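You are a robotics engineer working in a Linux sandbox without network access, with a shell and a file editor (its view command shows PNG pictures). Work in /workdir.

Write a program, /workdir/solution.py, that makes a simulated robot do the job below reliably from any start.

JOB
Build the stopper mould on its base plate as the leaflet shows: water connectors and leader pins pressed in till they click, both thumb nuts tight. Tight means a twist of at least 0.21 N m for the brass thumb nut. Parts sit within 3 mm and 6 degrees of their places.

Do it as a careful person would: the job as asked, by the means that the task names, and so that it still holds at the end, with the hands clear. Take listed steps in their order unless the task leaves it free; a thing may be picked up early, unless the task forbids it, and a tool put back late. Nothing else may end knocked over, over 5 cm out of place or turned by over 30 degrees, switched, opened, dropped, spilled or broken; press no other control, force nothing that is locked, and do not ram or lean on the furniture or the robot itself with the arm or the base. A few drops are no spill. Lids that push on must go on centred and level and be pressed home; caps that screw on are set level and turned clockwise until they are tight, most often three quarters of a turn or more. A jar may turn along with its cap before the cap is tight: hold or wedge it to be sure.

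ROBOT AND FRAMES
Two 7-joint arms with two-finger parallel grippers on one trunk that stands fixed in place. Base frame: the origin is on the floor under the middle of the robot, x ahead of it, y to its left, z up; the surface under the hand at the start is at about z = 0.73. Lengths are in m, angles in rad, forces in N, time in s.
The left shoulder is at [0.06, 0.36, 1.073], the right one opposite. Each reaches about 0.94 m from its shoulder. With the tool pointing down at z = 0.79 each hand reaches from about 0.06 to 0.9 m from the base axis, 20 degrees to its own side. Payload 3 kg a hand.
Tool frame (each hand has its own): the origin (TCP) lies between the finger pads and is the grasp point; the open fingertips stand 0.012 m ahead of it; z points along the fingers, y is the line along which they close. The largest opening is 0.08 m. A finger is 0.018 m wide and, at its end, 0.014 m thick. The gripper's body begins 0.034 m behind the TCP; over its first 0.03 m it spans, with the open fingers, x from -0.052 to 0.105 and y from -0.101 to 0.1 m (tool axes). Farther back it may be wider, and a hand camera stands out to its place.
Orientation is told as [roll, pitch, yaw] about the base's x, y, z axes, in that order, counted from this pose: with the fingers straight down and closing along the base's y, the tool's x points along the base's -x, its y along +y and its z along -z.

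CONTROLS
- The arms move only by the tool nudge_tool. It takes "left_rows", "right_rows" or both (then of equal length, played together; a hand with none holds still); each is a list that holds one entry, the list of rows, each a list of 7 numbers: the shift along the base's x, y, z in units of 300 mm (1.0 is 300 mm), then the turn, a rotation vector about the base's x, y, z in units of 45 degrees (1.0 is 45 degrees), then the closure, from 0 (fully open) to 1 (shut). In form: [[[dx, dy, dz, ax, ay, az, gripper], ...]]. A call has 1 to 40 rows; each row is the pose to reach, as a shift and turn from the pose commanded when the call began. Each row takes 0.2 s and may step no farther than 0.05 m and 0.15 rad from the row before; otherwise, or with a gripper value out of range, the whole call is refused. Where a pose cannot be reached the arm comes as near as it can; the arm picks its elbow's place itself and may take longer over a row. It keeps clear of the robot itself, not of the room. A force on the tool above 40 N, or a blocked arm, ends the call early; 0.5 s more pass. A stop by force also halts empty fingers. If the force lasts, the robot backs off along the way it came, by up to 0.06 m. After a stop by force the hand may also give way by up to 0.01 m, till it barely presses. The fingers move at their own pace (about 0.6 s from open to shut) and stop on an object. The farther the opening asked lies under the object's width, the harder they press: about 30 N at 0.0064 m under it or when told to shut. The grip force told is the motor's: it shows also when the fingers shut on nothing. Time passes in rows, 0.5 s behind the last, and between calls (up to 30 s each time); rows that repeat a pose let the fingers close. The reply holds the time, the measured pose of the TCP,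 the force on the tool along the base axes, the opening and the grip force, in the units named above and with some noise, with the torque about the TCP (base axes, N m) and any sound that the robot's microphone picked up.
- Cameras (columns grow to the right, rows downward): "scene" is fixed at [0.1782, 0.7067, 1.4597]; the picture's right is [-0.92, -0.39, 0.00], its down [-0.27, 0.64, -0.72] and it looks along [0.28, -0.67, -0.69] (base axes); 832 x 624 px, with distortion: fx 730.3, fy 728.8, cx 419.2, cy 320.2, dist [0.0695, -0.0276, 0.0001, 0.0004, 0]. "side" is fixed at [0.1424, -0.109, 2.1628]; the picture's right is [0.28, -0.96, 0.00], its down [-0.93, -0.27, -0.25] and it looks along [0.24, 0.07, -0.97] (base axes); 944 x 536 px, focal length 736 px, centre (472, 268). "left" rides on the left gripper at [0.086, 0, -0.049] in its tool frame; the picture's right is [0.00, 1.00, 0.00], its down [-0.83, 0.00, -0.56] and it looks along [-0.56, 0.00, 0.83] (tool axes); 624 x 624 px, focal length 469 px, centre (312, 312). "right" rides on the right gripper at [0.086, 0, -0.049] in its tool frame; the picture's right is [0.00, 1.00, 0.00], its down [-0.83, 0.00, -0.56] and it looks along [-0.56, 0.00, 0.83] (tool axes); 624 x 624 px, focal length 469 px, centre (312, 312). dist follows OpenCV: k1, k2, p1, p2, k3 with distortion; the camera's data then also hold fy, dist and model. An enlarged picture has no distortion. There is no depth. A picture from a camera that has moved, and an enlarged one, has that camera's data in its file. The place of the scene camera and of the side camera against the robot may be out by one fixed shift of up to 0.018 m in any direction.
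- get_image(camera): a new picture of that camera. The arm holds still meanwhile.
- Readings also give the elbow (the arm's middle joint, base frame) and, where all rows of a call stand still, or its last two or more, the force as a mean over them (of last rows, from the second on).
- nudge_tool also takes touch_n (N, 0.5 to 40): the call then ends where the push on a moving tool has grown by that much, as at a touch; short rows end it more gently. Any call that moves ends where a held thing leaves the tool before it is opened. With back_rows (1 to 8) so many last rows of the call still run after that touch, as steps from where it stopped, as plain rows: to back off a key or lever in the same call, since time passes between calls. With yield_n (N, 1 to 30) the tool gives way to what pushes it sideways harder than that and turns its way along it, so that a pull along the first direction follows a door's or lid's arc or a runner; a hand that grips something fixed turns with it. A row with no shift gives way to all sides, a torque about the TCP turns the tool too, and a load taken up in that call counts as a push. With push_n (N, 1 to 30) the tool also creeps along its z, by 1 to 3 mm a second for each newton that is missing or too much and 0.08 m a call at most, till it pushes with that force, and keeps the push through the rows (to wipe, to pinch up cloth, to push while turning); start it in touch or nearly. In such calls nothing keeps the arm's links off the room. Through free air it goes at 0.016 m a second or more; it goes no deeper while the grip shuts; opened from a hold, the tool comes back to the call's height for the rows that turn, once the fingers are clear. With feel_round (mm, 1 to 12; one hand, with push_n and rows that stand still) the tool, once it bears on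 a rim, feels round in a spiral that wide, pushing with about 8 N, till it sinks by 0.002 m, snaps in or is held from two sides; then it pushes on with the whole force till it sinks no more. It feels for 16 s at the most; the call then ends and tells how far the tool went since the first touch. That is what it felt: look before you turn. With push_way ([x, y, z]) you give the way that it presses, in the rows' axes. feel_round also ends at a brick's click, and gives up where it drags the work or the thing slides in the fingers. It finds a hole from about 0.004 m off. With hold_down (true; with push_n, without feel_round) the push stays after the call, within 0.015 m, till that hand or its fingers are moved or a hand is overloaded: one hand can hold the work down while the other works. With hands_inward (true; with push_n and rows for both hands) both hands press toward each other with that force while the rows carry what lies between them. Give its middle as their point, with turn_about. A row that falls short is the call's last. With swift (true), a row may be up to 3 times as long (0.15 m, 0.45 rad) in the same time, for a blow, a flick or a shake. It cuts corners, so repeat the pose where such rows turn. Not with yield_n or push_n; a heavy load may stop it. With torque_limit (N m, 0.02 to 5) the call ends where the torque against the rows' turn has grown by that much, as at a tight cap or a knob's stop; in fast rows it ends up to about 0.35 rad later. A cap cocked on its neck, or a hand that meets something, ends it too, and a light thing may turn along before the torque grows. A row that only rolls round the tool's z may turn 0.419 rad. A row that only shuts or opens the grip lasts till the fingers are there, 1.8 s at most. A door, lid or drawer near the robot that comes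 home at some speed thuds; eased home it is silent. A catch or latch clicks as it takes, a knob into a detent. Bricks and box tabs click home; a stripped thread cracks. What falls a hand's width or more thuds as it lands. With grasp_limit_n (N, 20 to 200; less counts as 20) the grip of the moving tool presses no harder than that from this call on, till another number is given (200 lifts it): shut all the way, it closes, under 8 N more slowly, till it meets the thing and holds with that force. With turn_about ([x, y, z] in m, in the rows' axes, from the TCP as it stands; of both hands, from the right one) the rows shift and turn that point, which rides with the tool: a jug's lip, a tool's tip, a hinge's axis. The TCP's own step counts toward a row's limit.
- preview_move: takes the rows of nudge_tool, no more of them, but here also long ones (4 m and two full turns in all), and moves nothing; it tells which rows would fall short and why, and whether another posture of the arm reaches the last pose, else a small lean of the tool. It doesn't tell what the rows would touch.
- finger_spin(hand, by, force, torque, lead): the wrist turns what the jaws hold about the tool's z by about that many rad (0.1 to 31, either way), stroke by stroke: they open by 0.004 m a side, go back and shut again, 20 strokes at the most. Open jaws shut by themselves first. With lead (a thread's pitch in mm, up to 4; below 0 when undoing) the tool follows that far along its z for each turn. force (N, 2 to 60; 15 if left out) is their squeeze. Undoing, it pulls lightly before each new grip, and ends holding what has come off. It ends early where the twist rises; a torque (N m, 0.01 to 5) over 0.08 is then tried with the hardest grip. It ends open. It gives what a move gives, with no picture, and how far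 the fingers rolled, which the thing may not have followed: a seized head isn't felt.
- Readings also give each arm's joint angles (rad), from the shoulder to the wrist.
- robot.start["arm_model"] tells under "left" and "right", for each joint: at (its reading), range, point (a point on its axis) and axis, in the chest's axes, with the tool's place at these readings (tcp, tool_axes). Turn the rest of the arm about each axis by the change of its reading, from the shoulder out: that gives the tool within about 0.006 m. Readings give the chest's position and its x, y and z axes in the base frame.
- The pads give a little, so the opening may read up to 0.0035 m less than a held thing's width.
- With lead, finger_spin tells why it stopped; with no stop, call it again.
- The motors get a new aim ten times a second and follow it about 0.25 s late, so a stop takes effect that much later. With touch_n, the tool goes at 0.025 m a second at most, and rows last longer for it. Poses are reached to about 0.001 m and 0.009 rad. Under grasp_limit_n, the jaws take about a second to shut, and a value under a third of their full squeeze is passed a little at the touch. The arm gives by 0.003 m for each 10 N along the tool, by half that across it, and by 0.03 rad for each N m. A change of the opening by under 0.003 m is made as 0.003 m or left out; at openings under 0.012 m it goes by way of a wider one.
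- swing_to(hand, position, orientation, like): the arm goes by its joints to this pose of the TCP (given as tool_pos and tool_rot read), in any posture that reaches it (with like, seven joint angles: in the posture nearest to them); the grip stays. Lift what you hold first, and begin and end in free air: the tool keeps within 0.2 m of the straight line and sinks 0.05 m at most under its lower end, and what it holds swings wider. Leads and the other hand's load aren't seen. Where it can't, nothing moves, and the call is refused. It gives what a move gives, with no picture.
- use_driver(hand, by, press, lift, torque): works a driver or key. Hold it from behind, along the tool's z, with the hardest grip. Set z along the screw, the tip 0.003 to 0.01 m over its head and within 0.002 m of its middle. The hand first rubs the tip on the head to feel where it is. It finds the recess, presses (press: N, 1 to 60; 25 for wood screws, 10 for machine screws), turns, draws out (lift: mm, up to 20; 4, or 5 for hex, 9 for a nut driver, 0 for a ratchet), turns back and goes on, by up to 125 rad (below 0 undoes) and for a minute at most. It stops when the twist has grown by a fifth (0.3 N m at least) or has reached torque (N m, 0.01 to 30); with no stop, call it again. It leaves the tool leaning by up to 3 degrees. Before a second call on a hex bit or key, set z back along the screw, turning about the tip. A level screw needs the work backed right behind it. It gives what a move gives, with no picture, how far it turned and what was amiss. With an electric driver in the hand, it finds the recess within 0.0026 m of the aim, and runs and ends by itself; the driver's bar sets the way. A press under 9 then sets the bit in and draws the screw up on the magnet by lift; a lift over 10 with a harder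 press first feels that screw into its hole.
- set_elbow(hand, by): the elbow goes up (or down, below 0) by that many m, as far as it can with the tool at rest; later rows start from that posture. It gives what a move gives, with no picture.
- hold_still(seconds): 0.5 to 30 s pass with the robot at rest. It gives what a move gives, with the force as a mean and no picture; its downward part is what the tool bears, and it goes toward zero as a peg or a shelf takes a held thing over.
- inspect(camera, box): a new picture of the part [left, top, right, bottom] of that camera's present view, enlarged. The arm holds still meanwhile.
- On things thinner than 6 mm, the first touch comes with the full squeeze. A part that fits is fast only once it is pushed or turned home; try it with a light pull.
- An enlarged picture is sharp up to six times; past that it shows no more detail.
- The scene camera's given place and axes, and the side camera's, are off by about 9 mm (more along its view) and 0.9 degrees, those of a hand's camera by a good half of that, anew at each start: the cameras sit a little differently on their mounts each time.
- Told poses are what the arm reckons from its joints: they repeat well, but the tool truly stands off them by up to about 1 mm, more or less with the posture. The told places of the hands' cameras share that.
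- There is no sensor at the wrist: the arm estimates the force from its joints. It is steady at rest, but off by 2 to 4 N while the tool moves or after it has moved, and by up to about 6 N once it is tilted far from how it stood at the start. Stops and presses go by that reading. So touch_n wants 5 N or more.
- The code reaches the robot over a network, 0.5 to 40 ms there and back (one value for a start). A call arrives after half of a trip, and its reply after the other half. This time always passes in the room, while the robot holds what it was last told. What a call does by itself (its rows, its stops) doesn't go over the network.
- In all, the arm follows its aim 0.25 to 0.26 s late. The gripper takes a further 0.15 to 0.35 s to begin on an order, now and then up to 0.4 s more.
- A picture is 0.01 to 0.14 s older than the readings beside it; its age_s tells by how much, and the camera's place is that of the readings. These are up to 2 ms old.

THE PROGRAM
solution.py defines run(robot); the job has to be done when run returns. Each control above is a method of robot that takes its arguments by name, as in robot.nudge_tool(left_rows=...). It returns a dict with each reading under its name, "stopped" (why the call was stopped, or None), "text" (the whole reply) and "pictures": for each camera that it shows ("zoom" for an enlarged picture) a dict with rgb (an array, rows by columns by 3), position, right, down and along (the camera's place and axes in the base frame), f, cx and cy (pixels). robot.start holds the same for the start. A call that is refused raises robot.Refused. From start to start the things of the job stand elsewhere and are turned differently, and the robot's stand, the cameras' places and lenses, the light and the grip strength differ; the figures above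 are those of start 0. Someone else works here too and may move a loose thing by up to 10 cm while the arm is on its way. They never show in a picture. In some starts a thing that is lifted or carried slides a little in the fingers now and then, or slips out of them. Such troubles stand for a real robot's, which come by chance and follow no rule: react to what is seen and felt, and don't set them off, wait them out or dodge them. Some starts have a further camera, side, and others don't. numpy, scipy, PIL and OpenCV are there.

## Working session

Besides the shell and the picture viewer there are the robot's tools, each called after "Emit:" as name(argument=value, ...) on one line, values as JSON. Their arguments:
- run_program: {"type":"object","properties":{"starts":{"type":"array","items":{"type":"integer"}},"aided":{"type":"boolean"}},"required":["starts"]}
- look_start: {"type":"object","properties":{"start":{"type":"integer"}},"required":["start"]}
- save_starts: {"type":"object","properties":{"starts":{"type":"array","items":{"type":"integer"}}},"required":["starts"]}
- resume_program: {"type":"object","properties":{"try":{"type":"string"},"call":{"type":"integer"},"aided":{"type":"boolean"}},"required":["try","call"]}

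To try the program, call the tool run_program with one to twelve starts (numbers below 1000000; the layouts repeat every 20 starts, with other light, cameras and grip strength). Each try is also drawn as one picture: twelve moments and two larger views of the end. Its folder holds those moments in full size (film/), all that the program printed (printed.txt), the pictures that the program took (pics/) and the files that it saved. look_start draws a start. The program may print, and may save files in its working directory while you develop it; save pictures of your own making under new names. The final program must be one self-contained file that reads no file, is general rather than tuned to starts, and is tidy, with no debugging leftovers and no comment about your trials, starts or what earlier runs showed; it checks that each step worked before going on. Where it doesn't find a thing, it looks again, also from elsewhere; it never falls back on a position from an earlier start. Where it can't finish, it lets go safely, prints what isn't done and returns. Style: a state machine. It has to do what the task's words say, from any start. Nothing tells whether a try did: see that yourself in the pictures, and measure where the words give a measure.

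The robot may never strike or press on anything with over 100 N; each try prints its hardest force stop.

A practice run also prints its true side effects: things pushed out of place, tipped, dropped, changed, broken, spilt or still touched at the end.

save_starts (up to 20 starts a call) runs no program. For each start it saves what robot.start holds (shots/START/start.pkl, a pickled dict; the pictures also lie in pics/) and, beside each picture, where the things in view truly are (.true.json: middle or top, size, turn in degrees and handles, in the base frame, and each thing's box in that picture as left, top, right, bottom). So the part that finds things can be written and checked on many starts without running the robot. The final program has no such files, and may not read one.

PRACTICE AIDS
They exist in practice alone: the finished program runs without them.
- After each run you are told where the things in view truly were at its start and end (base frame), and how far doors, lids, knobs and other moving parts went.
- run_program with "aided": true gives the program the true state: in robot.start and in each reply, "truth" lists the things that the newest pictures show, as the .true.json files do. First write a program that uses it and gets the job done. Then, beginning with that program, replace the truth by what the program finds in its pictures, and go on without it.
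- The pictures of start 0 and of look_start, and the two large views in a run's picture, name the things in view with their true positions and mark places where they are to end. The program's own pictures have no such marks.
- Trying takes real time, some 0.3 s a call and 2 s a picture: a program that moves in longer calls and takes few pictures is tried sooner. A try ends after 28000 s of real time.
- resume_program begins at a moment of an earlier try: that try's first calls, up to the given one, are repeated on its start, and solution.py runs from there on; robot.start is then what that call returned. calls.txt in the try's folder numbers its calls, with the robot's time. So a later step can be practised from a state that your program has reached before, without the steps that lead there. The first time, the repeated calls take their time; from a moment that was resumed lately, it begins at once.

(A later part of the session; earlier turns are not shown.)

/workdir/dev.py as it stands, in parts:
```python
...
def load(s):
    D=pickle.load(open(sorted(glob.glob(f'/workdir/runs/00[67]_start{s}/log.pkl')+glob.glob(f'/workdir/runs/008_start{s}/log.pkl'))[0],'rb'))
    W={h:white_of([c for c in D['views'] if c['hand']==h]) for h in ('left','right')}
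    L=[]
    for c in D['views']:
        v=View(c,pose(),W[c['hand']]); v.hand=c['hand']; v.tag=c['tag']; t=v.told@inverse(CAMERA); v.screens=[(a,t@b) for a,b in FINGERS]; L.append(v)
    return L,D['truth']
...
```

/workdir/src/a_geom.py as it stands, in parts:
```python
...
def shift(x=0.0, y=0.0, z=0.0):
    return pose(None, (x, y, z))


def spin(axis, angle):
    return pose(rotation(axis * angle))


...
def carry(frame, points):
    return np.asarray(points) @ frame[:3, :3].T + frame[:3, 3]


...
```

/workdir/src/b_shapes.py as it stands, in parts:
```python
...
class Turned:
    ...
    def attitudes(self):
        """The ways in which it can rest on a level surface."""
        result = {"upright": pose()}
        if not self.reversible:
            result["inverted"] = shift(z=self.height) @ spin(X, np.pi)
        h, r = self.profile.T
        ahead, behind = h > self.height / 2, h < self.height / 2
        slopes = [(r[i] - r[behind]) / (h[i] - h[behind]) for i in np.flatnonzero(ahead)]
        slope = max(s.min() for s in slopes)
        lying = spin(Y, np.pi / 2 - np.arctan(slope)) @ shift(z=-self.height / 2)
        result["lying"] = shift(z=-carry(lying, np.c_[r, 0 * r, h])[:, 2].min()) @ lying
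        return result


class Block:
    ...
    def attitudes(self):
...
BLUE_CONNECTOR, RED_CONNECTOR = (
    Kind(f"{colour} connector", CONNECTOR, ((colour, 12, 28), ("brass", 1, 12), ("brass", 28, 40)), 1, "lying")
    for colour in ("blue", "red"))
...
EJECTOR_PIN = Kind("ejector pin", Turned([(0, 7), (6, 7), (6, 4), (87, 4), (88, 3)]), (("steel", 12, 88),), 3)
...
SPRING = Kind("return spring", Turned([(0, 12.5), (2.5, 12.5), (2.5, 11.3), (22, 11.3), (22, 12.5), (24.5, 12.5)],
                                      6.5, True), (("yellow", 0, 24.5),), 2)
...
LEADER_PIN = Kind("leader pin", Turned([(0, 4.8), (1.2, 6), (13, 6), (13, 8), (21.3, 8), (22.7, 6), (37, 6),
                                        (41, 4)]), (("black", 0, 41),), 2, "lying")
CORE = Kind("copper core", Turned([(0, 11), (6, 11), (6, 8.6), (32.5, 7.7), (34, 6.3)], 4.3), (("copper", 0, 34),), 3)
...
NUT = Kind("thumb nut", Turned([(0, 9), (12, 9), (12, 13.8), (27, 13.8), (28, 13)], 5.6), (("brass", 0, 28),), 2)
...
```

View /workdir/start0/pics/000_scene.png

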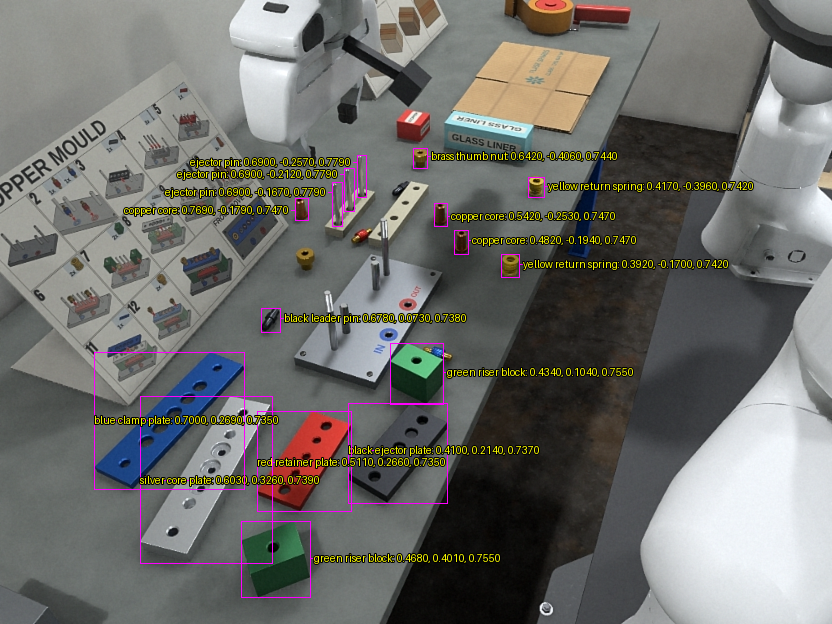

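```bash
cd /workdir && cat ex4.py xlib.py && head -60 dump.txt && ls v runs/006_start0/pics
```

```text
def run(robot):
    x=X_(robot); d=robot.start
    K={h:Kinematics(d['arm_model'][h],np.array(d['chest position'])) for h in ('left','right')}
    pins=np.mean([t['centre'] for t in d['truth'] if t['name']=='ejector pin'],0); C=np.array([pins[0]-0.13,pins[1]+0.222,0.746])
    def swing(h,T,q=None):
        q=K[h].solve(T); e=Rot.from_matrix(T[:3,:3]@R0).as_euler('xyz')
        try: r=x.note(robot.swing_to(hand=h,position=T[:3,3].tolist(),orientation=e.tolist(),like=q.tolist()))
        except robot.Refused as ex: print('refused',ex); return False
        if r['stopped']: print(r['stopped'])
        return True
    def view(h,P,dist,yaw,leans,tag):
        for lean in leans:
            R,p=x.view_pose(P,dist,yaw,lean); T=pose(R,p)
            q=K[h].solve(T)
            if q is not None and K[h].strain(q)<2.5 and swing(h,T): x.shot(h,tag); return
            print('skip',h,tag,yaw,lean)
    def over(h,P,leans):
        for lean in leans:
            R=toolR(0,lean); T=pose(R,np.array(P)-R@CAM_P); q=K[h].solve(T)
            if q is not None and K[h].strain(q)<2.5 and swing(h,T): x.shot(h,'survey'); return
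            print('skip over',h,lean)
    swing('right',tool_down([0.40,-0.62,1.1]))
    for h,s in (('left',1),('right',-1)):
        if h=='left':
            R=toolR(0,20); swing(h,pose(R,np.array([0.36,0.08,1.2])-R@CAM_P)); x.shot(h,'first')
        B=C-[0.017,0,0]
        for off,yaw,leans in (((-0.03,0.06),0,(25,15)),((0.03,-0.06),0,(-10,5,20)),((0,0.02),70,(10,0)),((0,-0.03),-90,(-5,5)),((0,0.03),-90,(30,20)),((0.02,0),-165,(15,5))):
            view(h,B+[off[0],off[1]*s,0],0.31,yaw*s,leans,'cal')
        for dx,dy in ((0.08,0.18),(0.08,0.40),(-0.12,0.40),(-0.12,0.18)):
            over(h,[C[0]+dx,C[1]+dy*s,1.09],(20,10,0))
        swing(h,tool_down([0.40,0.62*s,1.1]))
    pickle.dump(dict(views=x.log,truth=d['truth']),open('log.pkl','wb'))
import numpy as np, pickle
from scipy.spatial.transform import Rotation as Rot
R0=np.diag([-1.,1,-1])
ang=np.arctan2(0.5630,0.8265)
CAM_R=np.array([[0,-np.cos(ang),-np.sin(ang)],[1,0,0],[0,-np.sin(ang),np.cos(ang)]]); CAM_P=np.array([0.0859,0,-0.0485])
def rv(v): return Rot.from_rotvec(v).as_matrix()
def lg(R): return Rot.from_matrix(R).as_rotvec()
def toolR(yaw=0,tilt=0,roll=0):
    """degrees; tilt>0 raises the camera"""
    return rv([0,0,np.radians(yaw)])@rv([0,np.radians(tilt),0])@rv([np.radians(roll),0,0])@R0
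class X:
    def __init__(s,robot):
        s.r=robot; s.last=robot.start; s.log=[]; s.cmd={}; s.g={}
        for h in ('left','right'):
            s.cmd[h]=s.pose(h); s.g[h]=0.0
    def pose(s,h): return Rot.from_euler('xyz',s.last[h+'_tool_rot']).as_matrix()@R0, np.array(s.last[h+'_tool_pos'])
    def note(s,r):
        if 'left_tool_pos' in r: s.last=r
        return r
    def rows(s,h,R,p,g=None,step=0.04,hold=0,n=None):
        Rc,pc=s.cmd[h]; w=lg(R@Rc.T); d=np.array(p)-pc
        if n is None: n=int(max(1,np.ceil(np.linalg.norm(d)/step),np.ceil(np.linalg.norm(w)/0.14)))
        if g is not None: s.g[h]=g
        rows=[[*(d*k/n/0.3),*(w*k/n/(np.pi/4)),s.g[h]] for k in range(1,n+1)]
        return [[float(x) for x in r] for r in rows+[rows[-1]]*hold]
    def go(s,h,R,p,g=None,step=0.04,hold=0,**kw):
        rows=s.rows(h,R,p,g,step,hold)
        r=s.note(s.r.nudge_tool(**{h+'_rows':[rows]},**kw))
        s.cmd[h]=(R,np.array(p,float))
        Rm,pm=s.pose(h); e=pm-p; w=lg(Rm@R.T)
        if r['stopped'] or np.linalg.norm(e)>0.004 or np.linalg.norm(w)>0.03:
            s.cmd[h]=(Rm,pm)
        extra={k:v for k,v in r.items() if not k.startswith(('left_','right_','chest','text','pictures','truth','time_s','stopped','left joints','right joints'))}
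        print(f"{r['time_s']:.1f} {h} p={np.round(pm,4)} e={np.round(e*1e3,1)} w={np.round(w*1e3,0)} F={r[h+'_force']} T={r[h+'_torque']} gw={r[h+'_grip_width']} gf={r[h+'_gripper_force']}",r['stopped'] or '',extra or '')
        return r
    def view_pose(s,target,dist,yaw=0,tilt=0,roll=0):
        R=toolR(yaw,tilt,roll); al=R@CAM_R[:,2]
        return R,np.array(target)-al*dist-R@CAM_P
    def shot(s,h,tag='',box=None):
        r=s.r.get_image(camera=h) if box is None else s.r.inspect(camera=h,box=[int(b) for b in box])
        pic=r['pictures'][h if box is None else 'zoom']
        s.log.append(dict(pic,hand=h,tag=tag,zoom=box is not None,read={k:v for k,v in s.last.items() if k not in('pictures','text','truth')}))
        return pic
    def zoom_at(s,h,P,half,tag=''):
        R,p=s.pose(h); c=(R@CAM_R).T@(np.array(P)-p-R@CAM_P); u=312+469.1*c[:2]/c[2]; k=469.1*half/c[2]
        k=min(max(k,52),311); u=np.clip(u,k,624-k)
        return s.shot(h,tag,[u[0]-k,u[1]-k,u[0]+k,u[1]+k])
    def save(s,name='log.pkl'): pickle.dump(s.log,open(name,'wb'))
== 0
   {'name': 'black ejector plate', 'centre': [0.41, 0.214, 0.737], 'size': [0.128, 0.056, 0.014], 'yaw': -101.0, 'tilt': 0, 'foot_top_z': [0.73, 0.744]}
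   {'name': 'black leader pin', 'centre': [0.678, 0.073, 0.738], 'size': [0.016, 0.016, 0.041], 'yaw': 95.0, 'tilt': 90, 'foot_top_z': [0.73, 0.746]}
   {'name': 'blue clamp plate', 'centre': [0.7, 0.269, 0.735], 'size': [0.212, 0.056, 0.01], 'yaw': -94.0, 'tilt': 0, 'foot_top_z': [0.73, 0.74]}
   {'name': 'brass thumb nut', 'centre': [0.642, -0.406, 0.744], 'size': [0.028, 0.028, 0.028], 'yaw': -106.0, 'tilt': 0, 'foot_top_z': [0.73, 0.758]}
   {'name': 'copper core', 'centre': [0.482, -0.194, 0.747], 'size': [0.022, 0.021, 0.034], 'yaw': -138.0, 'tilt': 0, 'foot_top_z': [0.73, 0.764]}
   {'name': 'copper core', 'centre': [0.542, -0.253, 0.747], 'size': [0.022, 0.021, 0.034], 'yaw': 136.0, 'tilt': 0, 'foot_top_z': [0.73, 0.764]}
   {'name': 'copper core', 'centre': [0.769, -0.179, 0.747], 'size': [0.022, 0.021, 0.034], 'yaw': -7.0, 'tilt': 0, 'foot_top_z': [0.73, 0.764]}
   {'name': 'ejector pin', 'centre': [0.69, -0.257, 0.779], 'size': [0.014, 0.014, 0.088], 'yaw': -90.0, 'tilt': 0, 'foot_top_z': [0.735, 0.823]}
   {'name': 'ejector pin', 'centre': [0.69, -0.212, 0.779], 'size': [0.014, 0.014, 0.088], 'yaw': -90.0, 'tilt': 0, 'foot_top_z': [0.735, 0.823]}
   {'name': 'ejector pin', 'centre': [0.69, -0.167, 0.779], 'size': [0.014, 0.014, 0.088], 'yaw': -90.0, 'tilt': 0, 'foot_top_z': [0.735, 0.823]}
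   {'name': 'green riser block', 'centre': [0.434, 0.104, 0.755], 'size': [0.04, 0.056, 0.05], 'yaw': 79.0, 'tilt': 0, 'foot_top_z': [0.73, 0.78]}
   {'name': 'green riser block', 'centre': [0.468, 0.401, 0.755], 'size': [0.04, 0.056, 0.05], 'yaw': 135.0, 'tilt': 0, 'foot_top_z': [0.73, 0.78]}
   {'name': 'red retainer plate', 'centre': [0.511, 0.266, 0.735], 'size': [0.128, 0.056, 0.01], 'yaw': -90.0, 'tilt': 0, 'foot_top_z': [0.73, 0.74]}
   {'name': 'silver core plate', 'centre': [0.603, 0.326, 0.739], 'size': [0.212, 0.056, 0.018], 'yaw': 97.0, 'tilt': 0, 'foot_top_z': [0.73, 0.748]}
   {'name': 'yellow return spring', 'centre': [0.392, -0.17, 0.742], 'size': [0.025, 0.024, 0.025], 'yaw': 40.0, 'tilt': 0, 'foot_top_z': [0.73, 0.755]}
   {'name': 'yellow return spring', 'centre': [0.417, -0.396, 0.742], 'size': [0.025, 0.024, 0.025], 'yaw': 70.0, 'tilt': 0, 'foot_top_z': [0.73, 0.755]}
== 1
   {'name': 'black ejector plate', 'centre': [0.255, 0.207, 0.737], 'size': [0.128, 0.056, 0.014], 'yaw': 71.0, 'tilt': 0, 'foot_top_z': [0.73, 0.744]}
   {'name': 'black leader pin', 'centre': [0.388, -0.232, 0.738], 'size': [0.016, 0.016, 0.041], 'yaw': 117.0, 'tilt': 90, 'foot_top_z': [0.73, 0.746]}
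   {'name': 'blue clamp plate', 'centre': [0.58, 0.425, 0.735], 'size': [0.212, 0.056, 0.01], 'yaw': 86.0, 'tilt': 0, 'foot_top_z': [0.73, 0.74]}
   {'name': 'brass thumb nut', 'centre': [0.252, -0.144, 0.744], 'size': [0.028, 0.028, 0.028], 'yaw': 103.0, 'tilt': 0, 'foot_top_z': [0.73, 0.758]}
   {'name': 'copper core', 'centre': [0.231, -0.339, 0.747], 'size': [0.022, 0.021, 0.034], 'yaw': 76.0, 'tilt': 0, 'foot_top_z': [0.73, 0.764]}
   {'name': 'copper core', 'centre': [0.304, -0.227, 0.747], 'size': [0.022, 0.021, 0.034], 'yaw': -152.0, 'tilt': 0, 'foot_top_z': [0.73, 0.764]}
   {'name': 'copper core', 'centre': [0.346, -0.145, 0.747], 'size': [0.022, 0.021, 0.034], 'yaw': 137.0, 'tilt': 0, 'foot_top_z': [0.73, 0.764]}
   {'name': 'ejector pin', 'centre': [0.54, -0.207, 0.779], 'size': [0.014, 0.014, 0.088], 'yaw': -90.0, 'tilt': 0, 'foot_top_z': [0.735, 0.823]}
   {'name': 'ejector pin', 'centre': [0.54, -0.162, 0.779], 'size': [0.014, 0.014, 0.088], 'yaw': -90.0, 'tilt': 0, 'foot_top_z': [0.735, 0.823]}
   {'name': 'ejector pin', 'centre': [0.54, -0.117, 0.779], 'size': [0.014, 0.014, 0.088], 'yaw': -90.0, 'tilt': 0, 'foot_top_z': [0.735, 0.823]}
   {'name': 'green riser block', 'centre': [0.309, 0.467, 0.755], 'size': [0.04, 0.056, 0.05], 'yaw': 119.0, 'tilt': 0, 'foot_top_z': [0.73, 0.78]}
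   {'name': 'green riser block', 'centre': [0.423, 0.503, 0.755], 'size': [0.04, 0.056, 0.05], 'yaw': -124.0, 'tilt': 0, 'foot_top_z': [0.73, 0.78]}
   {'name': 'red retainer plate', 'centre': [0.354, 0.262, 0.735], 'size': [0.128, 0.056, 0.01], 'yaw': -91.0, 'tilt': 0, 'foot_top_z': [0.73, 0.74]}
   {'name': 'silver core plate', 'centre': [0.46, 0.313, 0.739], 'size': [0.212, 0.056, 0.018], 'yaw': -106.0, 'tilt': 0, 'foot_top_z': [0.73, 0.748]}
   {'name': 'yellow return spring', 'centre': [0.559, 0.166, 0.742], 'size': [0.025, 0.024, 0.025], 'yaw': -134.0, 'tilt': 0, 'foot_top_z': [0.73, 0.755]}
   {'name': 'yellow return spring', 'centre': [0.59, -0.115, 0.742], 'size': [0.025, 0.024, 0.025], 'yaw': 113.0, 'tilt': 0, 'foot_top_z': [0.73, 0.755]}
== 2
   black ejector plate [0.405, 0.227, 0.737] -91.0 0
   black leader pin [0.548, -0.359, 0.738] -11.0 90
   blue clamp plate [0.772, 0.328, 0.735] 155.0 0
   brass thumb nut [0.641, -0.354, 0.744] 50.0 0
   copper core [0.423, -0.414, 0.747] 133.0 0
   copper core [0.696, -0.048, 0.747] -28.0 0
   copper core [0.765, -0.354, 0.747] -56.0 0
   ejector pin [0.69, -0.257, 0.779] -90.0 0
   ejector pin [0.69, -0.212, 0.779] -90.0 0
   ejector pin [0.69, -0.167, 0.779] -90.0 0
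   green riser block [0.509, 0.268, 0.755] 86.0 0
   green riser block [0.511, 0.433, 0.755] 168.0 0
   red retainer plate [0.399, 0.031, 0.735] -105.0 0
   silver core plate [0.591, 0.253, 0.739] -94.0 0
   yellow return spring [0.468, -0.072, 0.742] -123.0 0
   yellow return spring [0.517, -0.185, 0.742] 25.0 0
== 3
   black ejector plate [0.384, 0.329, 0.737] -92.0 0
   black leader pin [0.362, -0.342, 0.738] -175.0 90
   blue clamp plate [0.736, 0.406, 0.735] -93.0 0
   brass thumb nut [0.662, 0.065, 0.744] -167.0 0
   copper core [0.402, -0.049, 0.747] -162.0 0
   copper core [0.413, -0.124, 0.747] -166.0 0
   copper core [0.678, -0.232, 0.747] 46.0 0
   ejector pin [0.64, -0.207, 0.779] -90.0 0
runs/006_start0/pics:
000_left.json
000_left.png
000_right.json
000_right.png
000_scene.json
000_scene.png
000_side.json
000_side.png
003_left.json
003_left.png
005_left.json
005_left.png
008_left.json
008_left.png
010_left.json
010_left.png
013_left.json
013_left.png
015_left.json
015_left.png
017_left.json
017_left.png
020_left.json
020_left.png
022_left.json
022_left.png
024_left.json
024_left.png
026_left.json
026_left.png
030_right.json
030_right.png
033_right.json
033_right.png
035_right.json
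035_right.png
038_right.json
038_right.png
040_right.json
040_right.png
042_right.json
042_right.png
045_right.json
045_right.png
047_right.json
047_right.png
049_right.json
049_right.png
052_right.json
052_right.png

v:
leaf.png
m1.png
m2.png
```

```bash
cd /workdir && cat > t.py <<'E'
exec(open('dev.py').read())
L,T=load(1)
ims=[np.clip(v.image[...,::-1],0,255).astype(np.uint8) for v in L if v.tag=='survey']
ims=[cv2.resize(i,(470,470),interpolation=cv2.INTER_AREA) for i in ims]
cv2.imwrite('v/m1.png',np.vstack([np.hstack([ims[1],ims[0],ims[4],ims[5]]),np.hstack([ims[2],ims[3],ims[7],ims[6]])]))
E
python3 t.py
```

```text
(no output)
```

View /workdir/v/m1.png

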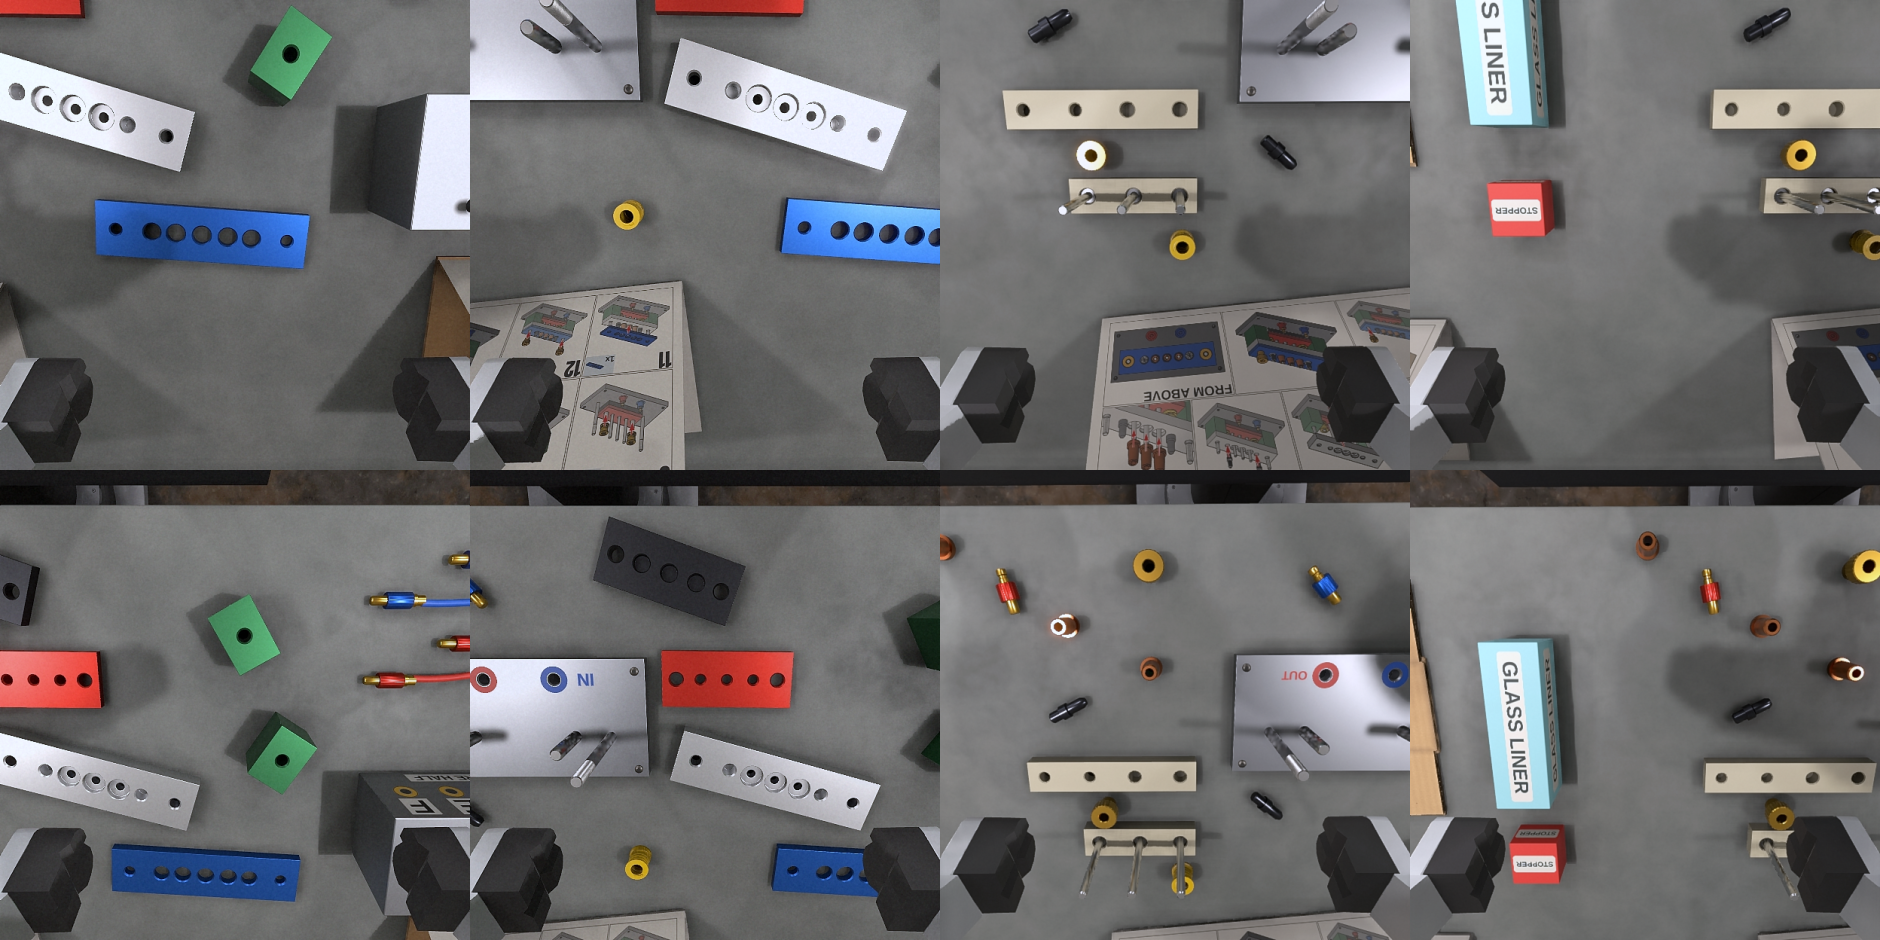

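Emit:
run_program(starts=[3,4,6,7,8,9,10,11,12,13], aided=true)

```text
start 3: the program ran to its end; ended at 57 s after 45 calls; force stops 0; side effects: none; picture: runs/007_start3/film.png
truly, at the start (base frame, m): black ejector plate middle [0.384, 0.329, 0.737], turned -92.0 degrees; red retainer plate middle [0.481, 0.297, 0.735], turned 105.0 degrees; silver core plate middle [0.576, 0.347, 0.739], turned -86.0 degrees; blue clamp plate middle [0.736, 0.406, 0.735], turned -93.0 degrees; ejector pin middle [0.64, -0.117, 0.779], turned -90.0 degrees; copper core middle [0.402, -0.049, 0.747], turned -162.0 degrees; ejector pin middle [0.64, -0.162, 0.779], turned -90.0 degrees; copper core middle [0.678, -0.232, 0.747], turned 46.0 degrees; ejector pin middle [0.64, -0.207, 0.779], turned -90.0 degrees; copper core middle [0.413, -0.124, 0.747], turned -166.0 degrees; yellow return spring middle [0.617, 0.165, 0.742], turned 94.0 degrees; green riser block middle [0.445, 0.456, 0.755], turned -108.0 degrees; yellow return spring middle [0.379, 0.004, 0.742], turned -170.0 degrees; green riser block middle [0.374, 0.127, 0.755], turned 6.0 degrees; black leader pin middle [0.362, -0.342, 0.738], turned -175.0 degrees; brass thumb nut middle [0.662, 0.065, 0.744], turned -167.0 degrees
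truly, at the end (base frame, m): black ejector plate middle [0.384, 0.329, 0.737], turned -92.0 degrees; red retainer plate middle [0.481, 0.297, 0.735], turned 105.0 degrees; silver core plate middle [0.576, 0.347, 0.739], turned -86.0 degrees; blue clamp plate middle [0.736, 0.406, 0.735], turned -93.0 degrees; ejector pin middle [0.64, -0.117, 0.779], turned -90.0 degrees; copper core middle [0.402, -0.049, 0.747], turned -162.0 degrees; ejector pin middle [0.64, -0.162, 0.779], turned -90.0 degrees; copper core middle [0.678, -0.232, 0.747], turned 46.0 degrees; ejector pin middle [0.64, -0.207, 0.779], turned -90.0 degrees; copper core middle [0.413, -0.124, 0.747], turned -166.0 degrees; yellow return spring middle [0.617, 0.165, 0.742], turned 94.0 degrees; green riser block middle [0.445, 0.456, 0.755], turned -108.0 degrees; yellow return spring middle [0.379, 0.004, 0.742], turned -170.0 degrees; green riser block middle [0.374, 0.127, 0.755], turned 6.0 degrees; black leader pin middle [0.362, -0.342, 0.738], turned -175.0 degrees; brass thumb nut middle [0.662, 0.065, 0.744], turned -167.0 degrees

start 4: the program ran to its end; ended at 58 s after 45 calls; force stops 0; side effects: none; picture: runs/007_start4/film.png
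truly, at the start (base frame, m): black ejector plate middle [0.311, 0.232, 0.737], turned 84.0 degrees; red retainer plate middle [0.41, 0.332, 0.735], turned -90.0 degrees; silver core plate middle [0.495, 0.363, 0.739], turned -87.0 degrees; blue clamp plate middle [0.594, 0.316, 0.735], turned 98.0 degrees; ejector pin middle [0.59, -0.067, 0.779], turned -90.0 degrees; copper core middle [0.451, -0.115, 0.747], turned -13.0 degrees; ejector pin middle [0.59, -0.112, 0.779], turned -90.0 degrees; copper core middle [0.449, -0.059, 0.747], turned -80.0 degrees; ejector pin middle [0.59, -0.157, 0.779], turned -90.0 degrees; copper core middle [0.396, -0.17, 0.747], turned 33.0 degrees; yellow return spring middle [0.285, 0.046, 0.742], turned 127.0 degrees; green riser block middle [0.336, 0.413, 0.755], turned 18.0 degrees; yellow return spring middle [0.29, -0.255, 0.742], turned 107.0 degrees; green riser block middle [0.44, 0.528, 0.755], turned -123.0 degrees; black leader pin middle [0.361, -0.118, 0.738], turned 20.0 degrees; brass thumb nut middle [0.397, -0.267, 0.744], turned -2.0 degrees
truly, at the end (base frame, m): black ejector plate middle [0.311, 0.232, 0.737], turned 84.0 degrees; red retainer plate middle [0.41, 0.332, 0.735], turned -90.0 degrees; silver core plate middle [0.495, 0.363, 0.739], turned -87.0 degrees; blue clamp plate middle [0.594, 0.316, 0.735], turned 98.0 degrees; ejector pin middle [0.59, -0.067, 0.779], turned -90.0 degrees; copper core middle [0.451, -0.115, 0.747], turned -13.0 degrees; ejector pin middle [0.59, -0.112, 0.779], turned -90.0 degrees; copper core middle [0.449, -0.059, 0.747], turned -80.0 degrees; ejector pin middle [0.59, -0.157, 0.779], turned -90.0 degrees; copper core middle [0.396, -0.17, 0.747], turned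 33.0 degrees; yellow return spring middle [0.285, 0.046, 0.742], turned 127.0 degrees; green riser block middle [0.336, 0.413, 0.755], turned 18.0 degrees; yellow return spring middle [0.29, -0.255, 0.742], turned 107.0 degrees; green riser block middle [0.44, 0.528, 0.755], turned -123.0 degrees; black leader pin middle [0.361, -0.118, 0.738], turned 20.0 degrees; brass thumb nut middle [0.397, -0.267, 0.744], turned -2.0 degrees

start 6: the program ran to its end; ended at 56 s after 45 calls; force stops 0; side effects: none; picture: runs/007_start6/film.png
truly, at the start (base frame, m): black ejector plate middle [0.416, 0.281, 0.737], turned -94.0 degrees; red retainer plate middle [0.51, 0.23, 0.735], turned -91.0 degrees; silver core plate middle [0.588, 0.271, 0.739], turned -88.0 degrees; blue clamp plate middle [0.777, 0.353, 0.735], turned 153.0 degrees; ejector pin middle [0.69, -0.167, 0.779], turned -90.0 degrees; copper core middle [0.442, -0.057, 0.747], turned -145.0 degrees; ejector pin middle [0.69, -0.212, 0.779], turned -90.0 degrees; copper core middle [0.649, -0.436, 0.747], turned 158.0 degrees; ejector pin middle [0.69, -0.257, 0.779], turned -90.0 degrees; copper core middle [0.728, 0.024, 0.747], turned -17.0 degrees; yellow return spring middle [0.656, -0.048, 0.742], turned -97.0 degrees; green riser block middle [0.43, 0.059, 0.755], turned -137.0 degrees; yellow return spring middle [0.454, -0.346, 0.742], turned -72.0 degrees; green riser block middle [0.42, 0.416, 0.755], turned -63.0 degrees; black leader pin middle [0.762, -0.247, 0.738], turned 114.0 degrees; brass thumb nut middle [0.456, -0.157, 0.744], turned -47.0 degrees
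truly, at the end (base frame, m): black ejector plate middle [0.416, 0.281, 0.737], turned -94.0 degrees; red retainer plate middle [0.51, 0.23, 0.735], turned -91.0 degrees; silver core plate middle [0.588, 0.271, 0.739], turned -88.0 degrees; blue clamp plate middle [0.777, 0.353, 0.735], turned 153.0 degrees; ejector pin middle [0.69, -0.167, 0.779], turned -90.0 degrees; copper core middle [0.442, -0.057, 0.747], turned -145.0 degrees; ejector pin middle [0.69, -0.212, 0.779], turned -90.0 degrees; copper core middle [0.649, -0.436, 0.747], turned 158.0 degrees; ejector pin middle [0.69, -0.257, 0.779], turned -90.0 degrees; copper core middle [0.728, 0.024, 0.747], turned -17.0 degrees; yellow return spring middle [0.656, -0.048, 0.742], turned -97.0 degrees; green riser block middle [0.43, 0.059, 0.755], turned -137.0 degrees; yellow return spring middle [0.454, -0.346, 0.742], turned -72.0 degrees; green riser block middle [0.42, 0.416, 0.755], turned -63.0 degrees; black leader pin middle [0.762, -0.247, 0.738], turned 114.0 degrees; brass thumb nut middle [0.456, -0.157, 0.744], turned -47.0 degrees

start 7: the program ran to its end; ended at 55 s after 45 calls; force stops 0; side effects: none; picture: runs/007_start7/film.png
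truly, at the start (base frame, m): black ejector plate middle [0.465, 0.219, 0.737], turned -95.0 degrees; red retainer plate middle [0.569, 0.237, 0.735], turned -102.0 degrees; silver core plate middle [0.753, 0.316, 0.739], turned -3.0 degrees; blue clamp plate middle [0.695, 0.471, 0.735], turned 170.0 degrees; ejector pin middle [0.74, -0.167, 0.779], turned -90.0 degrees; copper core middle [0.577, -0.189, 0.747], turned -115.0 degrees; ejector pin middle [0.74, -0.212, 0.779], turned -90.0 degrees; copper core middle [0.454, -0.107, 0.747], turned -48.0 degrees; ejector pin middle [0.74, -0.257, 0.779], turned -90.0 degrees; copper core middle [0.478, -0.263, 0.747], turned 120.0 degrees; yellow return spring middle [0.461, -0.043, 0.742], turned -142.0 degrees; green riser block middle [0.461, 0.342, 0.755], turned 110.0 degrees; yellow return spring middle [0.546, -0.25, 0.742], turned -40.0 degrees; green riser block middle [0.74, 0.015, 0.755], turned 153.0 degrees; black leader pin middle [0.63, -0.43, 0.738], turned 87.0 degrees; brass thumb nut middle [0.772, -0.382, 0.744], turned -7.0 degrees
truly, at the end (base frame, m): black ejector plate middle [0.465, 0.219, 0.737], turned -95.0 degrees; red retainer plate middle [0.569, 0.237, 0.735], turned -102.0 degrees; silver core plate middle [0.753, 0.316, 0.739], turned -3.0 degrees; blue clamp plate middle [0.695, 0.471, 0.735], turned 170.0 degrees; ejector pin middle [0.74, -0.167, 0.779], turned -90.0 degrees; copper core middle [0.577, -0.189, 0.747], turned -115.0 degrees; ejector pin middle [0.74, -0.212, 0.779], turned -90.0 degrees; copper core middle [0.454, -0.107, 0.747], turned -48.0 degrees; ejector pin middle [0.74, -0.257, 0.779], turned -90.0 degrees; copper core middle [0.478, -0.263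, 0.747], turned 120.0 degrees; yellow return spring middle [0.461, -0.043, 0.742], turned -142.0 degrees; green riser block middle [0.461, 0.342, 0.755], turned 110.0 degrees; yellow return spring middle [0.546, -0.25, 0.742], turned -40.0 degrees; green riser block middle [0.74, 0.015, 0.755], turned 153.0 degrees; black leader pin middle [0.63, -0.43, 0.738], turned 87.0 degrees; brass thumb nut middle [0.772, -0.382, 0.744], turned -7.0 degrees
skip over left 20
skip over right 20

start 8: the program ran to its end; ended at 54 s after 45 calls; force stops 0; side effects: none; picture: runs/007_start8/film.png
truly, at the start (base frame, m): black ejector plate middle [0.312, 0.23, 0.737], turned 92.0 degrees; red retainer plate middle [0.411, 0.298, 0.735], turned -88.0 degrees; silver core plate middle [0.524, 0.328, 0.739], turned -85.0 degrees; blue clamp plate middle [0.616, 0.287, 0.735], turned 88.0 degrees; ejector pin middle [0.59, -0.117, 0.779], turned -90.0 degrees; copper core middle [0.569, 0.101, 0.747], turned -108.0 degrees; ejector pin middle [0.59, -0.162, 0.779], turned -90.0 degrees; copper core middle [0.339, -0.058, 0.747], turned 146.0 degrees; ejector pin middle [0.59, -0.207, 0.779], turned -90.0 degrees; copper core middle [0.384, -0.117, 0.747], turned 123.0 degrees; yellow return spring middle [0.599, 0.023, 0.742], turned 55.0 degrees; green riser block middle [0.324, 0.424, 0.755], turned -157.0 degrees; yellow return spring middle [0.387, -0.212, 0.742], turned -86.0 degrees; green riser block middle [0.417, 0.42, 0.755], turned -170.0 degrees; black leader pin middle [0.452, -0.276, 0.738], turned -81.0 degrees; brass thumb nut middle [0.72, -0.154, 0.744], turned 137.0 degrees
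truly, at the end (base frame, m): black ejector plate middle [0.312, 0.23, 0.737], turned 92.0 degrees; red retainer plate middle [0.411, 0.298, 0.735], turned -88.0 degrees; silver core plate middle [0.524, 0.328, 0.739], turned -85.0 degrees; blue clamp plate middle [0.616, 0.287, 0.735], turned 88.0 degrees; ejector pin middle [0.59, -0.117, 0.779], turned -90.0 degrees; copper core middle [0.569, 0.101, 0.747], turned -108.0 degrees; ejector pin middle [0.59, -0.162, 0.779], turned -90.0 degrees; copper core middle [0.339, -0.058, 0.747], turned 146.0 degrees; ejector pin middle [0.59, -0.207, 0.779], turned -90.0 degrees; copper core middle [0.384, -0.117, 0.747], turned 123.0 degrees; yellow return spring middle [0.599, 0.023, 0.742], turned 55.0 degrees; green riser block middle [0.324, 0.424, 0.755], turned -157.0 degrees; yellow return spring middle [0.387, -0.212, 0.742], turned -86.0 degrees; green riser block middle [0.417, 0.42, 0.755], turned -170.0 degrees; black leader pin middle [0.452, -0.276, 0.738], turned -81.0 degrees; brass thumb nut middle [0.72, -0.154, 0.744], turned 137.0 degrees

start 9: the program ran to its end; ended at 58 s after 45 calls; force stops 0; side effects: none; picture: runs/007_start9/film.png
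truly, at the start (base frame, m): black ejector plate middle [0.738, 0.522, 0.737], turned -165.0 degrees; red retainer plate middle [0.443, 0.418, 0.735], turned -123.0 degrees; silver core plate middle [0.595, 0.422, 0.739], turned -89.0 degrees; blue clamp plate middle [0.69, 0.307, 0.735], turned -103.0 degrees; ejector pin middle [0.69, -0.017, 0.779], turned -90.0 degrees; copper core middle [0.438, 0.017, 0.747], turned 91.0 degrees; ejector pin middle [0.69, -0.062, 0.779], turned -90.0 degrees; copper core middle [0.549, -0.252, 0.747], turned 91.0 degrees; ejector pin middle [0.69, -0.107, 0.779], turned -90.0 degrees; copper core middle [0.518, -0.096, 0.747], turned 104.0 degrees; yellow return spring middle [0.661, 0.07, 0.742], turned 124.0 degrees; green riser block middle [0.411, 0.566, 0.755], turned 150.0 degrees; yellow return spring middle [0.387, 0.161, 0.742], turned -7.0 degrees; green riser block middle [0.545, 0.603, 0.755], turned -36.0 degrees; black leader pin middle [0.509, -0.198, 0.738], turned -6.0 degrees; brass thumb nut middle [0.486, -0.151, 0.744], turned -116.0 degrees
truly, at the end (base frame, m): black ejector plate middle [0.738, 0.522, 0.737], turned -165.0 degrees; red retainer plate middle [0.443, 0.418, 0.735], turned -123.0 degrees; silver core plate middle [0.595, 0.422, 0.739], turned -89.0 degrees; blue clamp plate middle [0.69, 0.307, 0.735], turned -103.0 degrees; ejector pin middle [0.69, -0.017, 0.779], turned -90.0 degrees; copper core middle [0.438, 0.017, 0.747], turned 91.0 degrees; ejector pin middle [0.69, -0.062, 0.779], turned -90.0 degrees; copper core middle [0.549, -0.252, 0.747], turned 91.0 degrees; ejector pin middle [0.69, -0.107, 0.779], turned -90.0 degrees; copper core middle [0.518, -0.096, 0.747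], turned 104.0 degrees; yellow return spring middle [0.661, 0.07, 0.742], turned 124.0 degrees; green riser block middle [0.411, 0.566, 0.755], turned 150.0 degrees; yellow return spring middle [0.387, 0.161, 0.742], turned -7.0 degrees; green riser block middle [0.545, 0.603, 0.755], turned -36.0 degrees; black leader pin middle [0.509, -0.198, 0.738], turned -6.0 degrees; brass thumb nut middle [0.486, -0.151, 0.744], turned -116.0 degrees
skip over right 20

start 10: the program ran to its end; ended at 57 s after 45 calls; force stops 0; side effects: none; picture: runs/007_start10/film.png
truly, at the start (base frame, m): black ejector plate middle [0.259, 0.19, 0.737], turned -91.0 degrees; red retainer plate middle [0.343, 0.252, 0.735], turned -91.0 degrees; silver core plate middle [0.467, 0.281, 0.739], turned -89.0 degrees; blue clamp plate middle [0.551, 0.283, 0.735], turned -84.0 degrees; ejector pin middle [0.54, -0.167, 0.779], turned -90.0 degrees; copper core middle [0.546, -0.357, 0.747], turned 124.0 degrees; ejector pin middle [0.54, -0.212, 0.779], turned -90.0 degrees; copper core middle [0.242, -0.14, 0.747], turned 53.0 degrees; ejector pin middle [0.54, -0.257, 0.779], turned -90.0 degrees; copper core middle [0.328, -0.205, 0.747], turned -69.0 degrees; yellow return spring middle [0.237, 0.025, 0.742], turned -26.0 degrees; green riser block middle [0.233, 0.301, 0.755], turned -68.0 degrees; yellow return spring middle [0.289, -0.041, 0.742], turned -155.0 degrees; green riser block middle [0.353, 0.383, 0.755], turned -101.0 degrees; black leader pin middle [0.429, -0.228, 0.738], turned 76.0 degrees; brass thumb nut middle [0.339, -0.266, 0.744], turned -124.0 degrees
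truly, at the end (base frame, m): black ejector plate middle [0.259, 0.19, 0.737], turned -91.0 degrees; red retainer plate middle [0.343, 0.252, 0.735], turned -91.0 degrees; silver core plate middle [0.467, 0.281, 0.739], turned -89.0 degrees; blue clamp plate middle [0.551, 0.283, 0.735], turned -84.0 degrees; ejector pin middle [0.54, -0.167, 0.779], turned -90.0 degrees; copper core middle [0.546, -0.357, 0.747], turned 124.0 degrees; ejector pin middle [0.54, -0.212, 0.779], turned -90.0 degrees; copper core middle [0.242, -0.14, 0.747], turned 53.0 degrees; ejector pin middle [0.54, -0.257, 0.779], turned -90.0 degrees; copper core middle [0.328, -0.205, 0.747], turned -69.0 degrees; yellow return spring middle [0.237, 0.025, 0.742], turned -26.0 degrees; green riser block middle [0.233, 0.301, 0.755], turned -68.0 degrees; yellow return spring middle [0.289, -0.041, 0.742], turned -155.0 degrees; green riser block middle [0.353, 0.383, 0.755], turned -101.0 degrees; black leader pin middle [0.429, -0.228, 0.738], turned 76.0 degrees; brass thumb nut middle [0.339, -0.266, 0.744], turned -124.0 degrees

start 11: the program ran to its end; ended at 53 s after 45 calls; force stops 0; side effects: none; picture: runs/007_start11/film.png
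truly, at the start (base frame, m): black ejector plate middle [0.483, 0.507, 0.737], turned 143.0 degrees; red retainer plate middle [0.407, 0.21, 0.735], turned -102.0 degrees; silver core plate middle [0.616, 0.31, 0.739], turned -101.0 degrees; blue clamp plate middle [0.716, 0.302, 0.735], turned 87.0 degrees; ejector pin middle [0.69, -0.117, 0.779], turned -90.0 degrees; copper core middle [0.559, -0.32, 0.747], turned -68.0 degrees; ejector pin middle [0.69, -0.162, 0.779], turned -90.0 degrees; copper core middle [0.416, -0.009, 0.747], turned -119.0 degrees; ejector pin middle [0.69, -0.207, 0.779], turned -90.0 degrees; copper core middle [0.68, 0.016, 0.747], turned -166.0 degrees; yellow return spring middle [0.404, 0.046, 0.742], turned -62.0 degrees; green riser block middle [0.499, 0.307, 0.755], turned 169.0 degrees; yellow return spring middle [0.388, -0.206, 0.742], turned -17.0 degrees; green riser block middle [0.399, 0.36, 0.755], turned 114.0 degrees; black leader pin middle [0.739, 0.034, 0.738], turned 62.0 degrees; brass thumb nut middle [0.5, -0.204, 0.744], turned 119.0 degrees
truly, at the end (base frame, m): black ejector plate middle [0.483, 0.507, 0.737], turned 143.0 degrees; red retainer plate middle [0.407, 0.21, 0.735], turned -102.0 degrees; silver core plate middle [0.616, 0.31, 0.739], turned -101.0 degrees; blue clamp plate middle [0.716, 0.302, 0.735], turned 87.0 degrees; ejector pin middle [0.69, -0.117, 0.779], turned -90.0 degrees; copper core middle [0.559, -0.32, 0.747], turned -68.0 degrees; ejector pin middle [0.69, -0.162, 0.779], turned -90.0 degrees; copper core middle [0.416, -0.009, 0.747], turned -119.0 degrees; ejector pin middle [0.69, -0.207, 0.779], turned -90.0 degrees; copper core middle [0.68, 0.016, 0.747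], turned -166.0 degrees; yellow return spring middle [0.404, 0.046, 0.742], turned -62.0 degrees; green riser block middle [0.499, 0.307, 0.755], turned 169.0 degrees; yellow return spring middle [0.388, -0.206, 0.742], turned -17.0 degrees; green riser block middle [0.399, 0.36, 0.755], turned 114.0 degrees; black leader pin middle [0.739, 0.034, 0.738], turned 62.0 degrees; brass thumb nut middle [0.5, -0.204, 0.744], turned 119.0 degrees

start 12: the program ran to its end; ended at 56 s after 45 calls; force stops 0; side effects: none; picture: runs/007_start12/film.png
truly, at the start (base frame, m): black ejector plate middle [0.375, 0.23, 0.737], turned -60.0 degrees; red retainer plate middle [0.441, 0.417, 0.735], turned 135.0 degrees; silver core plate middle [0.568, 0.364, 0.739], turned -90.0 degrees; blue clamp plate middle [0.666, 0.269, 0.735], turned -94.0 degrees; ejector pin middle [0.64, -0.167, 0.779], turned -90.0 degrees; copper core middle [0.601, -0.032, 0.747], turned 73.0 degrees; ejector pin middle [0.64, -0.212, 0.779], turned -90.0 degrees; copper core middle [0.528, -0.213, 0.747], turned -114.0 degrees; ejector pin middle [0.64, -0.257, 0.779], turned -90.0 degrees; copper core middle [0.441, -0.273, 0.747], turned 20.0 degrees; yellow return spring middle [0.366, -0.069, 0.742], turned -110.0 degrees; green riser block middle [0.327, 0.366, 0.755], turned 149.0 degrees; yellow return spring middle [0.654, -0.09, 0.742], turned -117.0 degrees; green riser block middle [0.624, 0.117, 0.755], turned 1.0 degrees; black leader pin middle [0.415, -0.378, 0.738], turned -40.0 degrees; brass thumb nut middle [0.666, -0.333, 0.744], turned -7.0 degrees
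truly, at the end (base frame, m): black ejector plate middle [0.375, 0.23, 0.737], turned -60.0 degrees; red retainer plate middle [0.441, 0.417, 0.735], turned 135.0 degrees; silver core plate middle [0.568, 0.364, 0.739], turned -90.0 degrees; blue clamp plate middle [0.666, 0.269, 0.735], turned -94.0 degrees; ejector pin middle [0.64, -0.167, 0.779], turned -90.0 degrees; copper core middle [0.601, -0.032, 0.747], turned 73.0 degrees; ejector pin middle [0.64, -0.212, 0.779], turned -90.0 degrees; copper core middle [0.528, -0.213, 0.747], turned -114.0 degrees; ejector pin middle [0.64, -0.257, 0.779], turned -90.0 degrees; copper core middle [0.441, -0.273, 0.747], turned 20.0 degrees; yellow return spring middle [0.366, -0.069, 0.742], turned -110.0 degrees; green riser block middle [0.327, 0.366, 0.755], turned 149.0 degrees; yellow return spring middle [0.654, -0.09, 0.742], turned -117.0 degrees; green riser block middle [0.624, 0.117, 0.755], turned 1.0 degrees; black leader pin middle [0.415, -0.378, 0.738], turned -40.0 degrees; brass thumb nut middle [0.666, -0.333, 0.744], turned -7.0 degrees

start 13: the program ran to its end; ended at 58 s after 45 calls; force stops 0; side effects: none; picture: runs/007_start13/film.png
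truly, at the start (base frame, m): black ejector plate middle [0.403, 0.188, 0.737], turned -78.0 degrees; red retainer plate middle [0.552, 0.184, 0.735], turned 172.0 degrees; silver core plate middle [0.61, 0.363, 0.739], turned 88.0 degrees; blue clamp plate middle [0.711, 0.237, 0.735], turned -94.0 degrees; ejector pin middle [0.69, -0.167, 0.779], turned -90.0 degrees; copper core middle [0.464, -0.154, 0.747], turned 117.0 degrees; ejector pin middle [0.69, -0.212, 0.779], turned -90.0 degrees; copper core middle [0.659, -0.329, 0.747], turned 107.0 degrees; ejector pin middle [0.69, -0.257, 0.779], turned -90.0 degrees; copper core middle [0.486, -0.368, 0.747], turned -52.0 degrees; yellow return spring middle [0.558, -0.36, 0.742], turned -94.0 degrees; green riser block middle [0.404, 0.443, 0.755], turned 164.0 degrees; yellow return spring middle [0.489, -0.205, 0.742], turned 63.0 degrees; green riser block middle [0.518, 0.28, 0.755], turned 55.0 degrees; black leader pin middle [0.684, 0.02, 0.738], turned 123.0 degrees; brass thumb nut middle [0.566, -0.415, 0.744], turned -103.0 degrees
truly, at the end (base frame, m): black ejector plate middle [0.403, 0.188, 0.737], turned -78.0 degrees; red retainer plate middle [0.552, 0.184, 0.735], turned 172.0 degrees; silver core plate middle [0.61, 0.363, 0.739], turned 88.0 degrees; blue clamp plate middle [0.711, 0.237, 0.735], turned -94.0 degrees; ejector pin middle [0.69, -0.167, 0.779], turned -90.0 degrees; copper core middle [0.464, -0.154, 0.747], turned 117.0 degrees; ejector pin middle [0.69, -0.212, 0.779], turned -90.0 degrees; copper core middle [0.659, -0.329, 0.747], turned 107.0 degrees; ejector pin middle [0.69, -0.257, 0.779], turned -90.0 degrees; copper core middle [0.486, -0.368, 0.747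], turned -52.0 degrees; yellow return spring middle [0.558, -0.36, 0.742], turned -94.0 degrees; green riser block middle [0.404, 0.443, 0.755], turned 164.0 degrees; yellow return spring middle [0.489, -0.205, 0.742], turned 63.0 degrees; green riser block middle [0.518, 0.28, 0.755], turned 55.0 degrees; black leader pin middle [0.684, 0.02, 0.738], turned 123.0 degrees; brass thumb nut middle [0.566, -0.415, 0.744], turned -103.0 degrees
```

```bash
cd /workdir && python3 - <<'E'
import re
s=open('src/b_shapes.py').read()
old=s[s.index("        h, r = self.profile.T\n        ahead"):s.index("        result[\"lying\"] = shift(z=-carry")]
new='''        h, r = self.profile.T
        ahead = h > self.height / 2
        slope = max(np.min((r[i] - r[~ahead]) / (h[i] - h[~ahead])) for i in np.flatnonzero(ahead))
        lying = spin(Y, np.pi / 2 - np.arctan(slope)) @ shift(z=-self.height / 2)
'''
s=s.replace(old,new)
open('src/b_shapes.py','w').write(s)
E
cat > t.py <<'E'
exec(open('dev.py').read())
for k in (BLUE_CONNECTOR,LEADER_PIN,CORE,EJECTOR_PIN,NUT,SPRING):
    sh=k.shape; h,r=sh.profile.T
    f=sh.attitudes()['lying']; print(k.name,f[:3,2],carry(f,Z*sh.half)*1e3, carry(f,np.c_[r,0*r,h])[:,2]*1e3)
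E
python3 t.py
```

```text
blue connector [1. 0. 0.] [0. 0. 9.] [4.6 4.  4.  0.  0.  4.5 4.5 5.5 5.5 4.5 4.5 5. ]
leader pin [1. 0. 0.] [0. 0. 8.] [3.2 2.  2.  0.  0.  2.  2.  4. ]
copper core [ 0.99  0.   -0.12] [0.   0.   9.56] [0.74 0.   2.38 0.   1.2 ]
ejector pin [ 1.    0.   -0.04] [0.   0.   5.59] [0.22 0.   3.   0.   0.96]
thumb nut [1. 0. 0.] [ 0.   0.  13.8] [4.8 4.8 0.  0.  0.8]
return spring [1. 0. 0.] [ 0.   0.  12.5] [0.  0.  1.2 1.2 0.  0. ]
```

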